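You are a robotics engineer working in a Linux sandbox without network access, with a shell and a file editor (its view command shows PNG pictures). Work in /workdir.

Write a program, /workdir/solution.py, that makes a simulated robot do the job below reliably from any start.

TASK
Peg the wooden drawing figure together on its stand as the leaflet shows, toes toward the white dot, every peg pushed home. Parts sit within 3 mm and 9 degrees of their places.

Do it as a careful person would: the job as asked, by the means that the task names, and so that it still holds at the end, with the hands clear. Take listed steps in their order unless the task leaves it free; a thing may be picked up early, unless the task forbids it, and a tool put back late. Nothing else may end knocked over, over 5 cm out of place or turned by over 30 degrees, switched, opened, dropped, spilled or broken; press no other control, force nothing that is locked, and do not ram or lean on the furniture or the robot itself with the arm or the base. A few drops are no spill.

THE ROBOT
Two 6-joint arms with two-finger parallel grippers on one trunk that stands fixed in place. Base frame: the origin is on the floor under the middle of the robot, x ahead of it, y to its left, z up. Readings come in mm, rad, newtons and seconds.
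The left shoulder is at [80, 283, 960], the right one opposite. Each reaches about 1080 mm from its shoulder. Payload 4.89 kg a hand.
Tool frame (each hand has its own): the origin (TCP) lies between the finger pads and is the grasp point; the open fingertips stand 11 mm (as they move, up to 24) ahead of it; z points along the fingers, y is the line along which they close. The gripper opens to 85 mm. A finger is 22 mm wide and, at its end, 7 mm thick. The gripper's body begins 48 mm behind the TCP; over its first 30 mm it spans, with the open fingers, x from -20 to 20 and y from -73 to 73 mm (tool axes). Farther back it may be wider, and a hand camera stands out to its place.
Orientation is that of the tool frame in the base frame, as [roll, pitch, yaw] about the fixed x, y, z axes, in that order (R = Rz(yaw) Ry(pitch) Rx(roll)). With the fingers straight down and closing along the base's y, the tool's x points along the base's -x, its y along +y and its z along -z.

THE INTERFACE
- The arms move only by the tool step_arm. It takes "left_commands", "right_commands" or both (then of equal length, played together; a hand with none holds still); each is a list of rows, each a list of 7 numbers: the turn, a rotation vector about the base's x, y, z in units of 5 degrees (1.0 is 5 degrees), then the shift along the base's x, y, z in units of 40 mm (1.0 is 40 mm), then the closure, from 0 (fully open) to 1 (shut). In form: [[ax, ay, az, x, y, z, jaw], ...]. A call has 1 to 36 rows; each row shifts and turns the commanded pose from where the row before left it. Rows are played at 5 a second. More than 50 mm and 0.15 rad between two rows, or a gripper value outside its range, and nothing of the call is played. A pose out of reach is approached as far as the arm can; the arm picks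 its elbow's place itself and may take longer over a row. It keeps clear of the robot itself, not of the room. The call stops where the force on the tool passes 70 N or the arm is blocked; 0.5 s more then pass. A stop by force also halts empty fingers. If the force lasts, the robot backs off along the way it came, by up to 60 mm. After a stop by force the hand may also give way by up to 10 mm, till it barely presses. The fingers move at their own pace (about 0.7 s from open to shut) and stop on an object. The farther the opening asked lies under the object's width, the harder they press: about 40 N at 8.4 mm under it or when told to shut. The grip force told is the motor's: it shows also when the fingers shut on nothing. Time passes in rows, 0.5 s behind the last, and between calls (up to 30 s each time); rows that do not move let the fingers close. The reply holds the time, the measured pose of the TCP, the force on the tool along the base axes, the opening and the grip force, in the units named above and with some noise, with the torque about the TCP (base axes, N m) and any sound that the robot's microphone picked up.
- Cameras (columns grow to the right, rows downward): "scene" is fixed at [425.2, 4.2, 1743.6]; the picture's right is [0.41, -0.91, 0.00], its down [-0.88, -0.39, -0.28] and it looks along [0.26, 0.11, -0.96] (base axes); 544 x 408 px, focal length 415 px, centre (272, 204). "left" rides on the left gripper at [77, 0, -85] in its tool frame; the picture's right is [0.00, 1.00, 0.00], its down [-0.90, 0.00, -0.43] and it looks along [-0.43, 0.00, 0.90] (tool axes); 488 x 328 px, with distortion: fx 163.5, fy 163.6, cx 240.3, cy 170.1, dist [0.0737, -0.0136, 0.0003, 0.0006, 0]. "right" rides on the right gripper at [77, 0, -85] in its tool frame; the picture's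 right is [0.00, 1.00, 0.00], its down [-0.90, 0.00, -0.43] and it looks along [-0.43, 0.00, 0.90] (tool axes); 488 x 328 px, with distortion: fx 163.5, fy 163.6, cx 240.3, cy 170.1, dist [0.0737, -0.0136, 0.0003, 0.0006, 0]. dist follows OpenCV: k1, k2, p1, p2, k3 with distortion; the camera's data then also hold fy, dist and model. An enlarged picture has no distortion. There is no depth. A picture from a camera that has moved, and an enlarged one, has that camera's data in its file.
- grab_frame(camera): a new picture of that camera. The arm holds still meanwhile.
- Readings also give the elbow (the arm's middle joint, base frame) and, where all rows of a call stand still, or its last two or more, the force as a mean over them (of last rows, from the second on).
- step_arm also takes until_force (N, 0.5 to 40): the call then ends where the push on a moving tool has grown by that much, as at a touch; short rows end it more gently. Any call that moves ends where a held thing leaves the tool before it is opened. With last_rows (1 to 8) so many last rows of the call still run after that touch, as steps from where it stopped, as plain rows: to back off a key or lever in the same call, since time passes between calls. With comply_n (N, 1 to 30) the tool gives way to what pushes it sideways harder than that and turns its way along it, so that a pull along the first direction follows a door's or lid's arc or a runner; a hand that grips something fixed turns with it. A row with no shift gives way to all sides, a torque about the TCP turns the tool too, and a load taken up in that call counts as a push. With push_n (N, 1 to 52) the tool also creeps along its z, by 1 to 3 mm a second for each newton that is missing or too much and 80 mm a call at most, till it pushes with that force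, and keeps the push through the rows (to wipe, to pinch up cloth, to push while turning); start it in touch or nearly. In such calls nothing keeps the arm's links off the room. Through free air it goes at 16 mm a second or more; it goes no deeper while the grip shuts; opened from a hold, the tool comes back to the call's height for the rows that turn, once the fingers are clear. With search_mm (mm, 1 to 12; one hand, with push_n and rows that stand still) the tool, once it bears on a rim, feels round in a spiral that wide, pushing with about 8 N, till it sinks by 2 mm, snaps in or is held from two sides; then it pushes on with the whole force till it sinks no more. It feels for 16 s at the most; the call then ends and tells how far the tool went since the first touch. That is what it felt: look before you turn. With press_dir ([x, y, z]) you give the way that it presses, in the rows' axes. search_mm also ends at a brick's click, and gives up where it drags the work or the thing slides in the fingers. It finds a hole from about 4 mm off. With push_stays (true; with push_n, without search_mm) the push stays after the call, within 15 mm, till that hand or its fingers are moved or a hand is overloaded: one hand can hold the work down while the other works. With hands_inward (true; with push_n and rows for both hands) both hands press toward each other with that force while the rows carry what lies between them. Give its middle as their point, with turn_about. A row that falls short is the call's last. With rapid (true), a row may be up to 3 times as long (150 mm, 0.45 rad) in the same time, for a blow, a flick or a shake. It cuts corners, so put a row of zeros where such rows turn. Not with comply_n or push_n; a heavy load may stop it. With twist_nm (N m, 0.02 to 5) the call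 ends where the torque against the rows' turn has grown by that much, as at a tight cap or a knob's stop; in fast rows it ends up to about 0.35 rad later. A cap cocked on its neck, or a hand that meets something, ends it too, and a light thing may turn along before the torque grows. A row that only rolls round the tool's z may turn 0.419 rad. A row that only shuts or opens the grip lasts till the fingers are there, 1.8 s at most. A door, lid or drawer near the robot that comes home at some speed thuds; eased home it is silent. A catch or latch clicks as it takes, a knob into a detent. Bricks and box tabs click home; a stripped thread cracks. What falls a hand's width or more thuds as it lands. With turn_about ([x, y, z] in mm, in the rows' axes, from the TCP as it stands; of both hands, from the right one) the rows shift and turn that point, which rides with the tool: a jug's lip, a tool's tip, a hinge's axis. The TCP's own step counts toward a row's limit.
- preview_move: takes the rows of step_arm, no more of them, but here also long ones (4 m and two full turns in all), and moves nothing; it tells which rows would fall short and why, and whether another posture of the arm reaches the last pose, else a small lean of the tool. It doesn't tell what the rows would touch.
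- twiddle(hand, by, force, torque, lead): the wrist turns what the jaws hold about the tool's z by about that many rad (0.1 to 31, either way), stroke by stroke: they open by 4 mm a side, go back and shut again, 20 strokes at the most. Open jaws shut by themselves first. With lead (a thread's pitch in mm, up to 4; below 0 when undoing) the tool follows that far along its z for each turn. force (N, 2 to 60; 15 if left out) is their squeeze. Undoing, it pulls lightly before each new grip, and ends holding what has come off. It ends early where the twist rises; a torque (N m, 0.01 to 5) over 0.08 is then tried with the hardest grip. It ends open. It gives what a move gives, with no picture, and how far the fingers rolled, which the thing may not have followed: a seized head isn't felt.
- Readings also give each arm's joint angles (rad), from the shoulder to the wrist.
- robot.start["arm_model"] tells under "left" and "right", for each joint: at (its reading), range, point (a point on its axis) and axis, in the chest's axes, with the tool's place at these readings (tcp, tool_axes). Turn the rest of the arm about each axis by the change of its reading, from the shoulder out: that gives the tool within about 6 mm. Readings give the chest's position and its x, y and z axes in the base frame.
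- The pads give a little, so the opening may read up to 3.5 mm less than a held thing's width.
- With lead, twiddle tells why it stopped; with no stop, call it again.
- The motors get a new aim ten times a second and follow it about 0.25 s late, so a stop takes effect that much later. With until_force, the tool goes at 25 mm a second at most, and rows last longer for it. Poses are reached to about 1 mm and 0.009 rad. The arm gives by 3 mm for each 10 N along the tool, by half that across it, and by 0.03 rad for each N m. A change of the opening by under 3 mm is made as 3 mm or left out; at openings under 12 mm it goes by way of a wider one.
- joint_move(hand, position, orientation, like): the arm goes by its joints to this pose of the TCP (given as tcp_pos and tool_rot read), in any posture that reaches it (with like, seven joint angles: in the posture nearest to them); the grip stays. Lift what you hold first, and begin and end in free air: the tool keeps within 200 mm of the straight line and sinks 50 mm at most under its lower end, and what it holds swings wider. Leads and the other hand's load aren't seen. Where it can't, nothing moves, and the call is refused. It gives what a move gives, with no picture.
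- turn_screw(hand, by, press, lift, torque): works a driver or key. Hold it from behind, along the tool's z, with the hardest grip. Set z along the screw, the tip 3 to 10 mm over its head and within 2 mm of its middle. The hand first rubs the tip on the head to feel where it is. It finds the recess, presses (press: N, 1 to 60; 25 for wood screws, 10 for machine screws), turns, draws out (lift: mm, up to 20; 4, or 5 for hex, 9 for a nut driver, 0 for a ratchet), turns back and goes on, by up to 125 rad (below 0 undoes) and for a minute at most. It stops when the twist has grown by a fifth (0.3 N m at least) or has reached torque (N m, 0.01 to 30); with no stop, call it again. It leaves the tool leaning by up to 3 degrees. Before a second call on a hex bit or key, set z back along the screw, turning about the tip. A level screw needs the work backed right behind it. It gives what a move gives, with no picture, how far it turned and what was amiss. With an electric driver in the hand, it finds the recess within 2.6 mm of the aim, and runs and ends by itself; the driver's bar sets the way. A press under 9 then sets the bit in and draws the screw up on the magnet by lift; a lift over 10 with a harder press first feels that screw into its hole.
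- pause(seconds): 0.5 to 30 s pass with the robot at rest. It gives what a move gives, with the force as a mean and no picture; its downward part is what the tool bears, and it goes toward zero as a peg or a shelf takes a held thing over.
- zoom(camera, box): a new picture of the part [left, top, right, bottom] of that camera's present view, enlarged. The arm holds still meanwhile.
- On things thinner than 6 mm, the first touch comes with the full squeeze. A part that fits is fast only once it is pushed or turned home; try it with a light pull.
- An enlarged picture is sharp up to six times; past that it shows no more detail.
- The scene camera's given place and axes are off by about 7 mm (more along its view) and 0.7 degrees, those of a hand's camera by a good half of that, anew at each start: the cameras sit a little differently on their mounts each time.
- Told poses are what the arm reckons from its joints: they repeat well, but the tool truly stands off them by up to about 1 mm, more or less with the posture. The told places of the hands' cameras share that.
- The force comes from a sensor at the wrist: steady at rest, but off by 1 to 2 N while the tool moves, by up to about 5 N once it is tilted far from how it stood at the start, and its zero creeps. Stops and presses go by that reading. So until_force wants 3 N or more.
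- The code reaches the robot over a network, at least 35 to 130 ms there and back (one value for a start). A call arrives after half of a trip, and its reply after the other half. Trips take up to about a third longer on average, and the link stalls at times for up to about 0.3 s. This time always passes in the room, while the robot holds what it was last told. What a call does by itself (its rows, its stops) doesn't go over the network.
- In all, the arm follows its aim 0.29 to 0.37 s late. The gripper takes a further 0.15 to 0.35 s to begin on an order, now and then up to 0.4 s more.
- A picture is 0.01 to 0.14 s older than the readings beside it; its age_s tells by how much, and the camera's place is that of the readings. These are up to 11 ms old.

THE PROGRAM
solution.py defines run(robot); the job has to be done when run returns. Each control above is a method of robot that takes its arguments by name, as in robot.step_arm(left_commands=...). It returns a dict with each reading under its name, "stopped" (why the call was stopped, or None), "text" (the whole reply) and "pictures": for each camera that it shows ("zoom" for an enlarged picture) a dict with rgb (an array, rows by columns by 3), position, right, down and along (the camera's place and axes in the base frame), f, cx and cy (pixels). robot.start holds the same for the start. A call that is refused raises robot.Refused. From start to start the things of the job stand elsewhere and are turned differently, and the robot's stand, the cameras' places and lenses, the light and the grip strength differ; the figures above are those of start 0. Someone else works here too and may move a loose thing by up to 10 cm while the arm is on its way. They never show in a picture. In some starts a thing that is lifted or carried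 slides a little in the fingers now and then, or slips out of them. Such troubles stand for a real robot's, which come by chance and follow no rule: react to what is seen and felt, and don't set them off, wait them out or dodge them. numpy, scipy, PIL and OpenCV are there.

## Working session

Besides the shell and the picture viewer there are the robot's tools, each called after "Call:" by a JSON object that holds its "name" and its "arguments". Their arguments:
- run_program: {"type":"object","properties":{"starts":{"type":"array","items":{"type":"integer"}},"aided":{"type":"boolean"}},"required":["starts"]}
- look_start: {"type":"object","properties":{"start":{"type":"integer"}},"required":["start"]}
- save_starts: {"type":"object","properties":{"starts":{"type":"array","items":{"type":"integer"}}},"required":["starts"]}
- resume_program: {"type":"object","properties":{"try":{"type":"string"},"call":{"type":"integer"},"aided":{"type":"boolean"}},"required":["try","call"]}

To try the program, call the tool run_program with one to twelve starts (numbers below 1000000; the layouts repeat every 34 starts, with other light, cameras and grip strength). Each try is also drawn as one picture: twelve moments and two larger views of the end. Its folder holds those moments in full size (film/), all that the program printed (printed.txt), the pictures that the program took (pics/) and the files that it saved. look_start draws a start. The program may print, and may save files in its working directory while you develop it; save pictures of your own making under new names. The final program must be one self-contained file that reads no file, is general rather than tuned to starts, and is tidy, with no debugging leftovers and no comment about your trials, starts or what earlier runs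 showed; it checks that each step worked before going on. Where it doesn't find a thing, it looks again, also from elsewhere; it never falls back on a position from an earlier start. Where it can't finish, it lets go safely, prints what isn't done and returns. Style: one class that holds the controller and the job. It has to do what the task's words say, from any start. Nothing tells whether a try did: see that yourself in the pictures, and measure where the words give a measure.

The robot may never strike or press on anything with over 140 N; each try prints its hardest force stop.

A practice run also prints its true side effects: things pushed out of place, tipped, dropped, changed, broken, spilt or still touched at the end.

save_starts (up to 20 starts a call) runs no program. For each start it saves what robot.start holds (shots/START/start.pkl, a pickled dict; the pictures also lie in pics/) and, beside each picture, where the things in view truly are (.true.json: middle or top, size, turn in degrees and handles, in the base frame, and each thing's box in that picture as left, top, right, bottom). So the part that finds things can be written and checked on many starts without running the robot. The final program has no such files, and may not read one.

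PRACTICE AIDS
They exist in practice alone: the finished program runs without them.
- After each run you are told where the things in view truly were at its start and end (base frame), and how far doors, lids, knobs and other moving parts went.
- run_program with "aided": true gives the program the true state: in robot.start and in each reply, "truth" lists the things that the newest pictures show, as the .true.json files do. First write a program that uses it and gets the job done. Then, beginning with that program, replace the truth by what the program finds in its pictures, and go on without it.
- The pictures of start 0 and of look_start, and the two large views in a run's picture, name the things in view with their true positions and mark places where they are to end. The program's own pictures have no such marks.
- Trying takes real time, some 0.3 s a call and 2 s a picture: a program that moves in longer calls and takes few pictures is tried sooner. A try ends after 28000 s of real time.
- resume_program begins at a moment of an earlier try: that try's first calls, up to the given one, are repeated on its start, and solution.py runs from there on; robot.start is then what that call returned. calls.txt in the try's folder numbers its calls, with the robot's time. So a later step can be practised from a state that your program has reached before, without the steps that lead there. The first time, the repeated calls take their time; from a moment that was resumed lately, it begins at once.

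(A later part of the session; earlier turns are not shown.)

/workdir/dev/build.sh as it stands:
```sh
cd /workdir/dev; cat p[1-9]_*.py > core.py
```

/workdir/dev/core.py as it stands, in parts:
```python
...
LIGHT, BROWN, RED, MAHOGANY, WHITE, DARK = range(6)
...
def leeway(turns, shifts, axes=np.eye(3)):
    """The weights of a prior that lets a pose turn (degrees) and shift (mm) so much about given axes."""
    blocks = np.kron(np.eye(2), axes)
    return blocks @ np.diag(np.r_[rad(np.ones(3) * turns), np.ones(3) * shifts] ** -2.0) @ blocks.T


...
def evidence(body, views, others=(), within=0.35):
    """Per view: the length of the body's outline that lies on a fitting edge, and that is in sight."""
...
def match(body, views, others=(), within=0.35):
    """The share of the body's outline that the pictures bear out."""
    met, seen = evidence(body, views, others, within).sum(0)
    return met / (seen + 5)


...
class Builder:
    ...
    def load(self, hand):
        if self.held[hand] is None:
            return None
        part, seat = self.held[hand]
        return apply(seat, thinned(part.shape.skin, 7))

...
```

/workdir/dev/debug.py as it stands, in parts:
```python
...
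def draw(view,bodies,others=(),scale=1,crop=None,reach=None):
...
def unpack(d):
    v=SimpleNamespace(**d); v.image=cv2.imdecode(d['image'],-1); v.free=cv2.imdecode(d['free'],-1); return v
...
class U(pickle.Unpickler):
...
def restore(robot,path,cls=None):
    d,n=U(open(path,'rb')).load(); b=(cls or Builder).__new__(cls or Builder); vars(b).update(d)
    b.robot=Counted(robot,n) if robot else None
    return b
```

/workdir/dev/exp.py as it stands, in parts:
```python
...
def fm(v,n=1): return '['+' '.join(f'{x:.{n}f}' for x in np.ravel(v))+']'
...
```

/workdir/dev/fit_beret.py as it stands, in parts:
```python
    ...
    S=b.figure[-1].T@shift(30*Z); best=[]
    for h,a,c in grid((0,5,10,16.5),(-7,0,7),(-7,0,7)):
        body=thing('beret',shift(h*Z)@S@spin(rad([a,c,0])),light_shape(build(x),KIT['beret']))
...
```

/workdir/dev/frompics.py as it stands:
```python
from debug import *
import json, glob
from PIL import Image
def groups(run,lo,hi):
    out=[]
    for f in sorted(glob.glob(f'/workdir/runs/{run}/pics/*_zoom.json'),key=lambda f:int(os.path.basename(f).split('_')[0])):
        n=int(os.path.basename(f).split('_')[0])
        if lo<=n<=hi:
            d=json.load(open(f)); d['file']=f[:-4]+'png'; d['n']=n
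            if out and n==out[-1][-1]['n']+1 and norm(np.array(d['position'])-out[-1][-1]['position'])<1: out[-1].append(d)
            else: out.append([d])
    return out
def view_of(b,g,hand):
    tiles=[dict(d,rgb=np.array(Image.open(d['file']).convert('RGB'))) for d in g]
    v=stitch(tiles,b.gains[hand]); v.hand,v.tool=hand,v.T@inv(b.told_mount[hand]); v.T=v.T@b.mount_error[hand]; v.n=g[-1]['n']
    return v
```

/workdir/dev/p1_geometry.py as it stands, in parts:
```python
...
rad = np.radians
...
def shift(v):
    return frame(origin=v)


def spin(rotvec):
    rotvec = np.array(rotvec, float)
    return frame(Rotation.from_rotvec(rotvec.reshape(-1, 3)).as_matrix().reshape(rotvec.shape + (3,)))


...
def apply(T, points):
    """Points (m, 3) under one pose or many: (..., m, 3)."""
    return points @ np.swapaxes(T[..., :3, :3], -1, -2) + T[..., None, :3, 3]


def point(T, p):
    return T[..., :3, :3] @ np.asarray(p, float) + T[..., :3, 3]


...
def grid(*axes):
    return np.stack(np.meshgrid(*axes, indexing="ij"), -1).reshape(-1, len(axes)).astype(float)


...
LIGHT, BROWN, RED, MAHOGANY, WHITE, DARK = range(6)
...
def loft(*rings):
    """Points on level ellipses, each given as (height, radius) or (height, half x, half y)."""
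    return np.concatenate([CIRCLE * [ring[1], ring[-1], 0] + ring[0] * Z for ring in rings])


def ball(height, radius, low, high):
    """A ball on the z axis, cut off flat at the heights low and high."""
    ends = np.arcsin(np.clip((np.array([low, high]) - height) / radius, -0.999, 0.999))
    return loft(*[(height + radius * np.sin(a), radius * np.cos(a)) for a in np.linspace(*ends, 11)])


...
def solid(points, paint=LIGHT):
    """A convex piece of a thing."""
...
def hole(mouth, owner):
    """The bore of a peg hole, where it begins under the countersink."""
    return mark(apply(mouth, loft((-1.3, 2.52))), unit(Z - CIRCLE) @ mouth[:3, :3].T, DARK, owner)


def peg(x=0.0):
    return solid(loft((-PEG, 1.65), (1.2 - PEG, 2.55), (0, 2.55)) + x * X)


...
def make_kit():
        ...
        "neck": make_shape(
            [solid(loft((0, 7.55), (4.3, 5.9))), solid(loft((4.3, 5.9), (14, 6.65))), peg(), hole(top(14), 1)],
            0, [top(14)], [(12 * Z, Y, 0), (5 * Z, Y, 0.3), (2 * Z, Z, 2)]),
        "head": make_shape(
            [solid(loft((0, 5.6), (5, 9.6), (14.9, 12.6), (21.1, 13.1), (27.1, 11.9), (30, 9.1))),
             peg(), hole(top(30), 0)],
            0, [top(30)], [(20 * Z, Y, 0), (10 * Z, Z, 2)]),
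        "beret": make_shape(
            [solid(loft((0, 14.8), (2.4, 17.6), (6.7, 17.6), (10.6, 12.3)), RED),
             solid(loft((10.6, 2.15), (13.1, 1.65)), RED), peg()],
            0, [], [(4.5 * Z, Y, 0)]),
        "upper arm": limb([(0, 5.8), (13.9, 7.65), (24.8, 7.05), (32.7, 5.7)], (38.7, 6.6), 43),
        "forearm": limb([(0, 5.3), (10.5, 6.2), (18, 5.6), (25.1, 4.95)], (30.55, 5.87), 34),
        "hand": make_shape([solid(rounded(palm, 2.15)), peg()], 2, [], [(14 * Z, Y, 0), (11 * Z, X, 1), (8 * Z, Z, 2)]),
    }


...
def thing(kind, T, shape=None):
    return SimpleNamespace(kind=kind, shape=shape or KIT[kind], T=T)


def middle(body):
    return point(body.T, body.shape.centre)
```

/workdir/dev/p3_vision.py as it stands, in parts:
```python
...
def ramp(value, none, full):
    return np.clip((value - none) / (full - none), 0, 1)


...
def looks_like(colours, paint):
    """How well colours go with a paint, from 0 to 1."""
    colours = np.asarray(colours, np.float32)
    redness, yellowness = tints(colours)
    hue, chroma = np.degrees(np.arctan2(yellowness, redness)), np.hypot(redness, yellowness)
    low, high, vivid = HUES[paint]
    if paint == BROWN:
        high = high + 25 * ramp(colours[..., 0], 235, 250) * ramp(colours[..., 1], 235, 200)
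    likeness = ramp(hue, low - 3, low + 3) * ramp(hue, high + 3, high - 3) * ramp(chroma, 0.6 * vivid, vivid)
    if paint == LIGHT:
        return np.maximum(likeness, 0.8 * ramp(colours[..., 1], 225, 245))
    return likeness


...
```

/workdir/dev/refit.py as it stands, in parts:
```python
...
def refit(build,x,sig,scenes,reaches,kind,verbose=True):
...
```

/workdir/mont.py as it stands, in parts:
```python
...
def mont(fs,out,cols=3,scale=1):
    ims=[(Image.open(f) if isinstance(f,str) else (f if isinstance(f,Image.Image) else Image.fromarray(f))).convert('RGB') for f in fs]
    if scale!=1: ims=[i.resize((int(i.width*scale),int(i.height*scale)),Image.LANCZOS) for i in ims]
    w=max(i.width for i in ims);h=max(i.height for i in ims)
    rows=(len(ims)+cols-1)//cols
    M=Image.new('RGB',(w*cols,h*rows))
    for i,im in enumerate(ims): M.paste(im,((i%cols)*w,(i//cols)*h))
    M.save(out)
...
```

```bash
cd /workdir/dev && python3 - <<'EOF'
s=open('p3_vision.py').read()
s=s.replace("""ramp(colours[..., 1], 235, 200)
""","""ramp(colours[..., 1], 235, 200)
    if paint == RED:
        high = high + 20 * ramp(chroma, 0.65, 0.85)
""")
open('p3_vision.py','w').write(s)
s=open('fit_beret.py').read()
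s=s.replace("grid((0,5,10,16.5),(-7,0,7),(-7,0,7))","grid((0,5,10,16.5),(0,),(0,))")
open('fit_beret.py','w').write(s)
EOF
sh build.sh; python3 fit_beret.py
```

```text
911 4 0.84 [-1.6 -1.9 0.6 0.9 -2.1 15.6] 0.82
977 4 0.89 [0.2 1.2 1.8 0.3 -0.2 16.6] 0.77
1002 2 0.9 [-2.5 -3.5 0.2 -0.8 0.5 4.0] 0.75
1010 2 0.9 [-1.3 -2.1 0.6 -1.4 0.8 0.5] 0.65
1018 2 0.9 [-1.6 -2.3 0.2 -1.0 0.7 0.5] 0.71
1026 4 0.91 [-2.8 -2.4 0.4 -0.6 -0.5 15.8] 0.79
1053 2 0.89 [-1.0 -2.8 0.3 -1.4 0.6 0.6] 0.67
1061 2 0.88 [-0.9 -2.4 0.4 -1.3 0.6 0.4] 0.72
1069 2 0.89 [-0.8 -2.3 0.5 -0.9 0.4 0.5] 0.75
1077 3 0.9 [-1.4 -2.9 0.3 -1.4 0.2 16.1] 0.77
1096 2 0.89 [-1.7 -2.3 0.4 -1.7 1.0 0.6] 0.65
1104 2 0.89 [-1.5 -2.1 0.6 -1.1 0.7 0.5] 0.72
1112 2 0.9 [-1.4 -1.4 0.5 -1.1 0.6 0.4] 0.73
1161 3 0.83 [-0.4 0.7 0.2 -1.7 -0.1 17.3] 0.78
1182 2 0.92 [-6.8 -3.4 0.0 -0.6 1.0 6.6] 0.75
1192 3 0.86 [-5.8 -3.9 -0.5 -0.1 -0.4 15.7] 0.76
1211 2 0.9 [-4.9 -4.5 -0.1 -0.9 0.6 6.2] 0.7
1219 3 0.87 [-4.1 -4.3 -0.1 1.6 -1.5 16.1] 0.78
1240 2 0.85 [-5.0 -5.2 0.1 0.5 -0.8 10.1] 0.66
1290 4 0.86 [0.6 -0.9 0.0 -0.4 1.1 17.0] 0.82
1319 2 0.9 [-1.8 -0.9 -0.7 -0.5 0.8 0.6] 0.73
x [11.88 3.21 17.45 7.04 10.95 12.96 12.19 2.92 2.31 15.41 1.09] 
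sd [0.13 0.06 0.02 0.08 0.07 0.14 0.23 0.69 0.13 0.08 0.11] 
match [0.73 0.84 0.89 0.88 0.89 0.86 0.86 0.87 0.88 0.86 0.87 0.87 0.89 0.79 0.92 0.81 0.90 0.82 0.82 0.79 0.88]
[-1.5 -2.2 1.3 1.0 -2.2 16.0]
[-0.1 0.9 3.0 0.5 -0.3 17.0]
[-2.4 -3.8 0.2 -0.8 0.5 4.4]
[-1.4 -2.3 0.8 -1.4 0.8 0.9]
[-1.6 -2.5 0.3 -0.9 0.7 0.8]
[-2.8 -2.5 0.6 -0.5 -0.6 16.3]
[-1.0 -3.1 0.3 -1.3 0.6 0.9]
[-0.9 -2.7 0.3 -1.2 0.6 0.8]
[-0.8 -2.6 0.5 -0.8 0.3 0.9]
[-1.4 -3.2 0.5 -1.3 0.2 16.6]
[-1.7 -2.5 0.5 -1.6 1.0 0.9]
[-1.5 -2.4 0.5 -1.0 0.7 0.8]
[-1.4 -1.7 0.4 -1.0 0.6 0.7]
[-0.3 0.8 0.2 -1.7 -0.1 17.7]
[-6.6 -3.4 0.4 -0.6 1.0 7.0]
[-5.6 -3.5 -0.2 -0.2 -0.3 16.2]
[-4.6 -4.4 -0.2 -0.9 0.7 6.7]
[-4.1 -3.9 0.3 1.6 -1.5 16.6]
[-4.9 -4.7 0.4 0.4 -0.8 10.5]
[0.2 -0.3 -0.7 -0.5 1.0 17.4]
[-1.4 -0.3 -1.6 -0.5 0.9 0.9]
```

View /workdir/v.png

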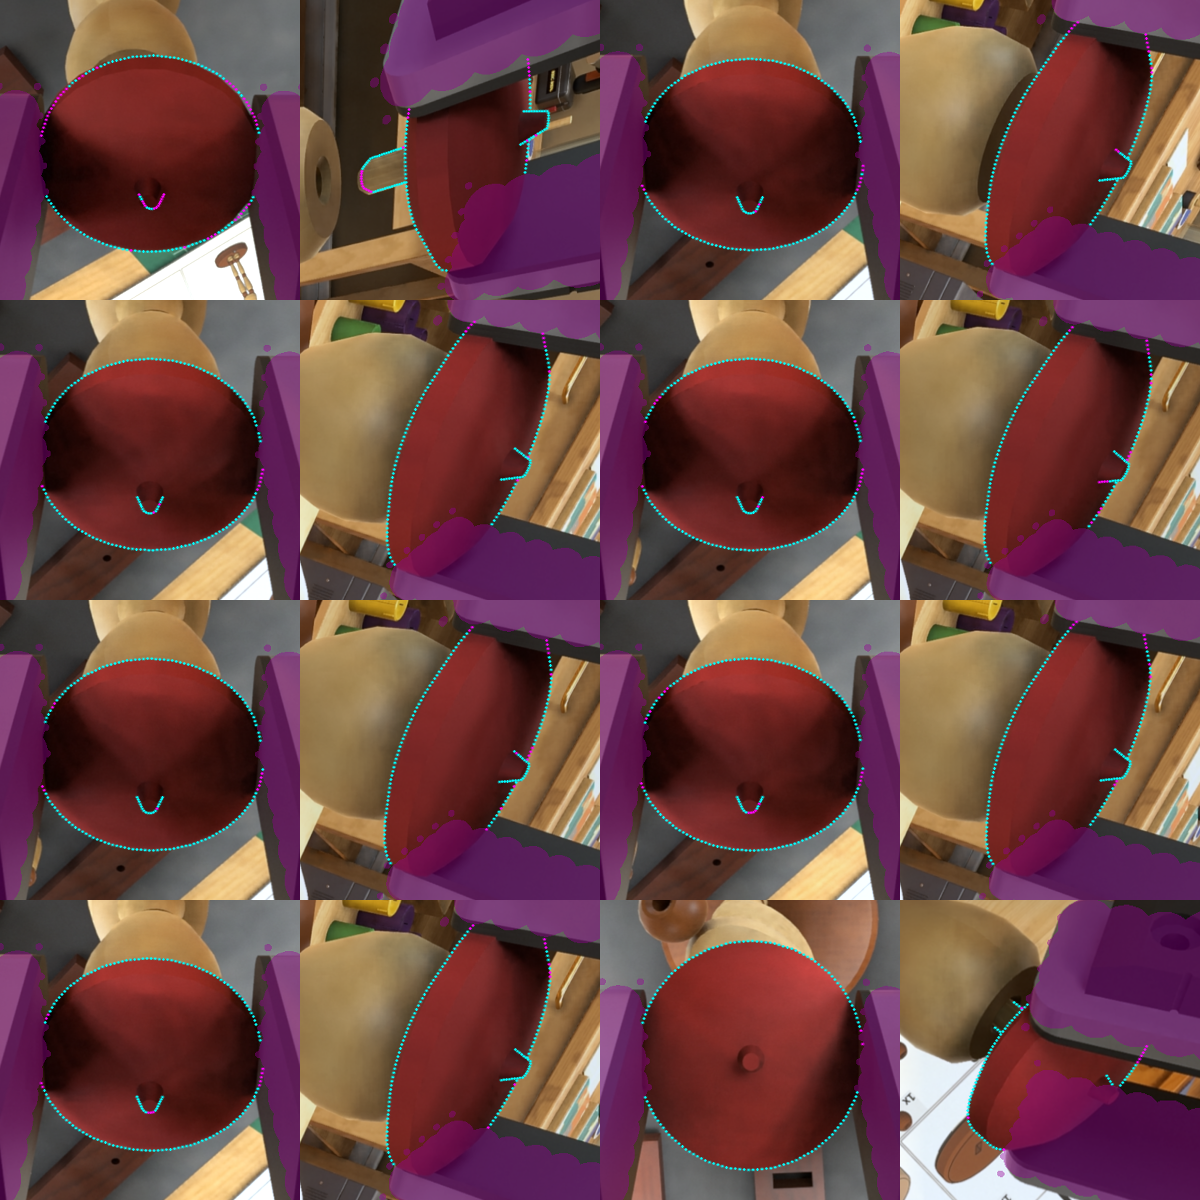

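```bash
cd /workdir/dev && python3 - <<'EOF'
s=open('p1_geometry.py').read()
old=s[s.index('            [solid(loft((0, 14.8)'):s.index('        "upper arm": limb')]
s=s.replace(old,"""            [solid(loft((0, 11.7), (3.4, 17.45), (7.2, 17.45), (11.1, 13), (12.4, 3)), RED),
             solid(loft((12, 2.2), (15.6, 1.2)), RED), peg()],
            0, [], [(5.3 * Z, Y, 0)]),
""")
open('p1_geometry.py','w').write(s)
EOF
sh build.sh; cat > fit_chest.py <<'EOF'
from refit import *
from frompics import *
b=restore(None,'/workdir/runs/017_start1/ck_792.pkl')
sets=[]
for n in (673,724,792):
    views,figure,part=U(open(f'/workdir/runs/017_start1/dbg/{n:04d}_seat.pkl','rb')).load(); sets.append(([unpack(v) for v in views],figure+[part]))
for views,T,others,S in U(open('/tmp/beret_scenes.pkl','rb')).load()[::3]: sets.append(([unpack(v) for v in views],others+[thing('beret',T)]))
def scenes_for(kind):
    out=[]
    for views,fig in sets:
        for body in fig:
            if body.kind==kind: out.append(SimpleNamespace(views=views,body=thing(kind,body.T.copy()),others=[o for o in fig if o is not body],prior=leeway(1,[1,1,.15])))
    return out
def chest(x):
    sh=[shift([x[11]*s,0,x[12]])@spin(rad(x[13]*4)*s*Y)@shift(x[14]*Z) for s in (-1,1)]
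    return [solid(loft((0,x[0],x[1]),(x[2],x[3],x[4]),(x[5],x[6],x[7]),(x[16],x[17],x[18]),(x[8],x[9],x[10]))),*[solid(apply(m,ball(-x[14],x[15],-16,0)),BROWN) for m in sh],peg(),hole(shift(x[8]*Z),0),hole(sh[0],1),hole(sh[1],2)]
sc=scenes_for('chest')
x=refit(chest,[13.45,9,15,19.5,13.1,33,21.6,14.7,44,15,10,29.1,38.4,8.5,7.2,8.45,41,20,13.5],[1]*8+[.05]+[2]*10,sc,(3,2,1.5,1,1,.7,.7,.5,.5),'chest')
ims=[draw(v,[s.body],s.others,crop=(point(s.body.T,28*Z),44,400)) for s in sc for v in s.views[:3]][:12]
mont(ims,'/workdir/v.png',4)
EOF
python3 fit_chest.py
```

```text
x [13.22 9.05 9.14 18.82 12.93 33.07 21.54 14.68 44.01 14.11 9.59 29.05 38.41 7.52 7.03 8.47 40.96 19.58 13.28] 
sd [0.07 0.07 0.27 0.13 0.09 0.22 0.07 0.03 0.05 0.32 0.20 0.02 0.05 0.07 0.03 0.01 0.07 0.06 0.04] 
match [0.86 0.81 0.88 0.85 0.86 0.84 0.85 0.86 0.81 0.81]
```

View /workdir/v.png

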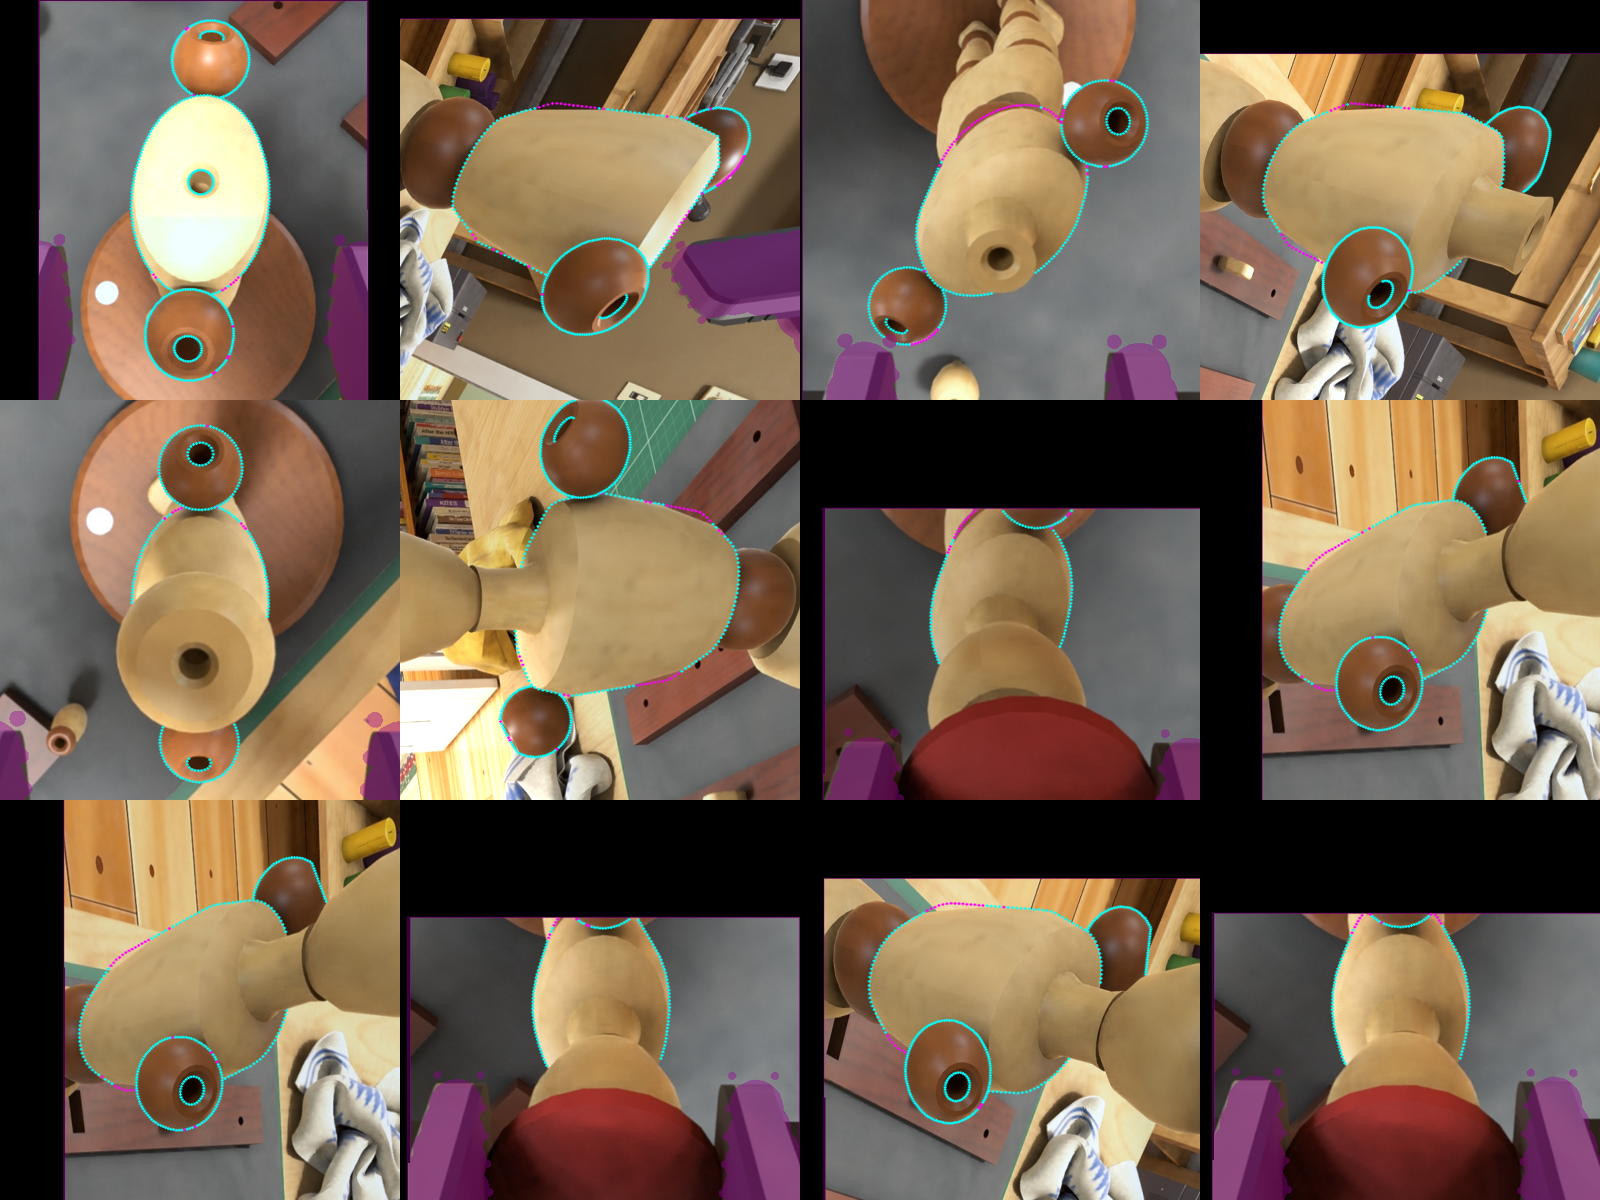

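```bash
cd /workdir/dev && cat > fit_all.py <<'EOF'
from refit import *
import glob
sets=[]
for f in sorted(glob.glob('/workdir/runs/017_start1/dbg/*_seat.pkl')):
    views,figure,part=U(open(f,'rb')).load(); sets.append(([unpack(v) for v in views],figure+[part]))
for views,T,others,S in U(open('/tmp/beret_scenes.pkl','rb')).load()[::5]: sets.append(([unpack(v) for v in views],others+[thing('beret',T)]))
def scenes_for(kind):
    out=[]
    for views,fig in sets:
        for body in fig:
            if body.kind==kind and evidence(body,views,fig)[:,1].max()>40: out.append(SimpleNamespace(views=views,body=thing(kind,body.T.copy()),others=[o for o in fig if o is not body],prior=leeway(1,[1,1,.15])))
    return out
def chest(x):
    sh=[shift([x[8]*s,0,x[9]])@spin(rad(x[10]*4)*s*Y)@shift(x[11]*Z) for s in (-1,1)]
    return [solid(loft(*[(h,r,r*.68) for h,r in ((0,x[0]),(x[1],x[2]),(x[3],x[4]),(x[5],x[6]),(44,x[7]))])),*[solid(apply(m,ball(-x[11],x[12],-16,0)),BROWN) for m in sh],peg(),hole(shift(44*Z),0),hole(sh[0],1),hole(sh[1],2)]
def neck(x): return [solid(loft((0,x[0]),(x[1],x[2]))),solid(loft((x[1],x[2]),(14,x[3]))),peg(),hole(shift(14*Z),1)]
def head(x): return [solid(loft((0,x[0]),*x[1:9].reshape(-1,2),(30,x[9]))),peg(),hole(shift(30*Z),0)]
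def limbp(L): return lambda x:[solid(loft((0,x[0]),*x[3:].reshape(-1,2))),solid(ball(x[1],x[2],x[-2]-1,L),BROWN),peg(),hole(shift(L*Z),1)]
def pelvis(x): return [solid(loft(*[(h,r,r*x[8]/20) for h,r in ((0,x[0]),(x[1],x[2]),(x[3],x[4]),(x[5],x[6]),(28,x[7]))])),peg(-HIP),peg(HIP),hole(shift(28*Z),0)]
jobs=dict(chest=(chest,[13.3,15,19.4,33,21.55,41,19.6,14.1,29.05,38.4,7.5,7,8.47]),neck=(neck,[7.55,4.3,5.9,6.65]),head=(head,[5.6,5,9.6,14.9,12.6,21.1,13.1,27.1,11.9,9.1]),
 shin=(limbp(55),[5.1,49.4,7.4,20.3,7.4,32.7,8.1,43.3,6.75]),thigh=(limbp(60),[6.35,52.4,9.1,26.5,10.15,36,10.4,42.5,10.1,46.6,7.5]),pelvis=(pelvis,[19.3,3.8,22.7,13.1,22.2,24,18.2,14.25,12.8]))
ims=[]
for kind,(build,x0) in jobs.items():
    sc=scenes_for(kind); print(kind,fm(x0,2),'before',fm([match(s.body,s.views,s.others,.35) for s in sc],2))
    refit(build,x0,[.7]*len(x0),sc,(1.5,1,1,.7,.7,.5,.5),kind)
    s=max(sc,key=lambda s:evidence(s.body,s.views[1:2],s.others)[0,1]); ims+=[draw(v,[s.body],s.others,crop=(middle(s.body),s.body.shape.radius*1.1,300)) for v in s.views[:2]]
mont(ims,'/workdir/v.png',4)
EOF
python3 fit_all.py
```

```text
chest [13.30 15.00 19.40 33.00 21.55 41.00 19.60 14.10 29.05 38.40 7.50 7.00 8.47] before [0.80 0.72 0.81 0.73 0.73 0.74 0.72 0.74]
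x [13.27 14.02 19.42 32.99 21.58 40.98 19.55 14.12 29.06 38.41 7.53 7.04 8.46] 
sd [0.07 0.38 0.10 0.23 0.03 0.08 0.05 0.16 0.02 0.05 0.08 0.03 0.01] 
match [0.86 0.86 0.88 0.85 0.86 0.85 0.81 0.84]
neck [7.55 4.30 5.90 6.65] before [0.65 0.58]
x [7.57 4.31 5.68 6.65] 
sd [0.17 0.53 0.18 0.11] 
match [0.61 0.57]
head [5.60 5.00 9.60 14.90 12.60 21.10 13.10 27.10 11.90 9.10] before [0.92 0.90 0.87 0.67 0.85 0.86]
x [5.69 4.91 9.56 14.94 12.56 21.00 13.04 27.01 11.81 9.00] 
sd [0.10 0.27 0.14 0.42 0.08 0.33 0.04 0.16 0.09 0.10] 
match [0.90 0.92 0.90 0.82 0.88 0.86]
shin [5.10 49.40 7.40 20.30 7.40 32.70 8.10 43.30 6.75] before [0.87 0.86 0.86 0.79 0.78 0.76 0.76 0.83 0.83 0.77 0.78 0.69]
x [5.34 49.41 7.37 20.59 7.15 32.28 8.18 43.07 6.49] 
sd [0.06 0.05 0.02 0.68 0.08 0.58 0.06 0.11 0.12] 
match [0.88 0.88 0.87 0.83 0.84 0.81 0.86 0.89 0.91 0.76 0.77 0.80]
thigh [6.35 52.40 9.10 26.50 10.15 36.00 10.40 42.50 10.10 46.60 7.50] before [0.93 0.93 0.88 0.93 0.92 0.88 0.85 0.88 0.88 0.78]
x [6.45 52.34 9.11 26.21 10.29 35.95 10.48 42.96 10.01 46.49 7.27] 
sd [0.07 0.07 0.02 0.58 0.08 0.64 0.07 0.24 0.08 0.16 0.25] 
match [0.94 0.91 0.92 0.95 0.94 0.93 0.89 0.93 0.90 0.80]
pelvis [19.30 3.80 22.70 13.10 22.20 24.00 18.20 14.25 12.80] before [0.91 0.91 0.91 0.81 0.90 0.91 0.88 0.89]
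x [19.16 4.01 22.62 13.06 22.10 23.99 18.11 14.21 12.79] 
sd [0.10 0.11 0.05 0.34 0.08 0.28 0.16 0.18 0.03] 
match [0.96 0.93 0.92 0.84 0.93 0.91 0.88 0.88]
```

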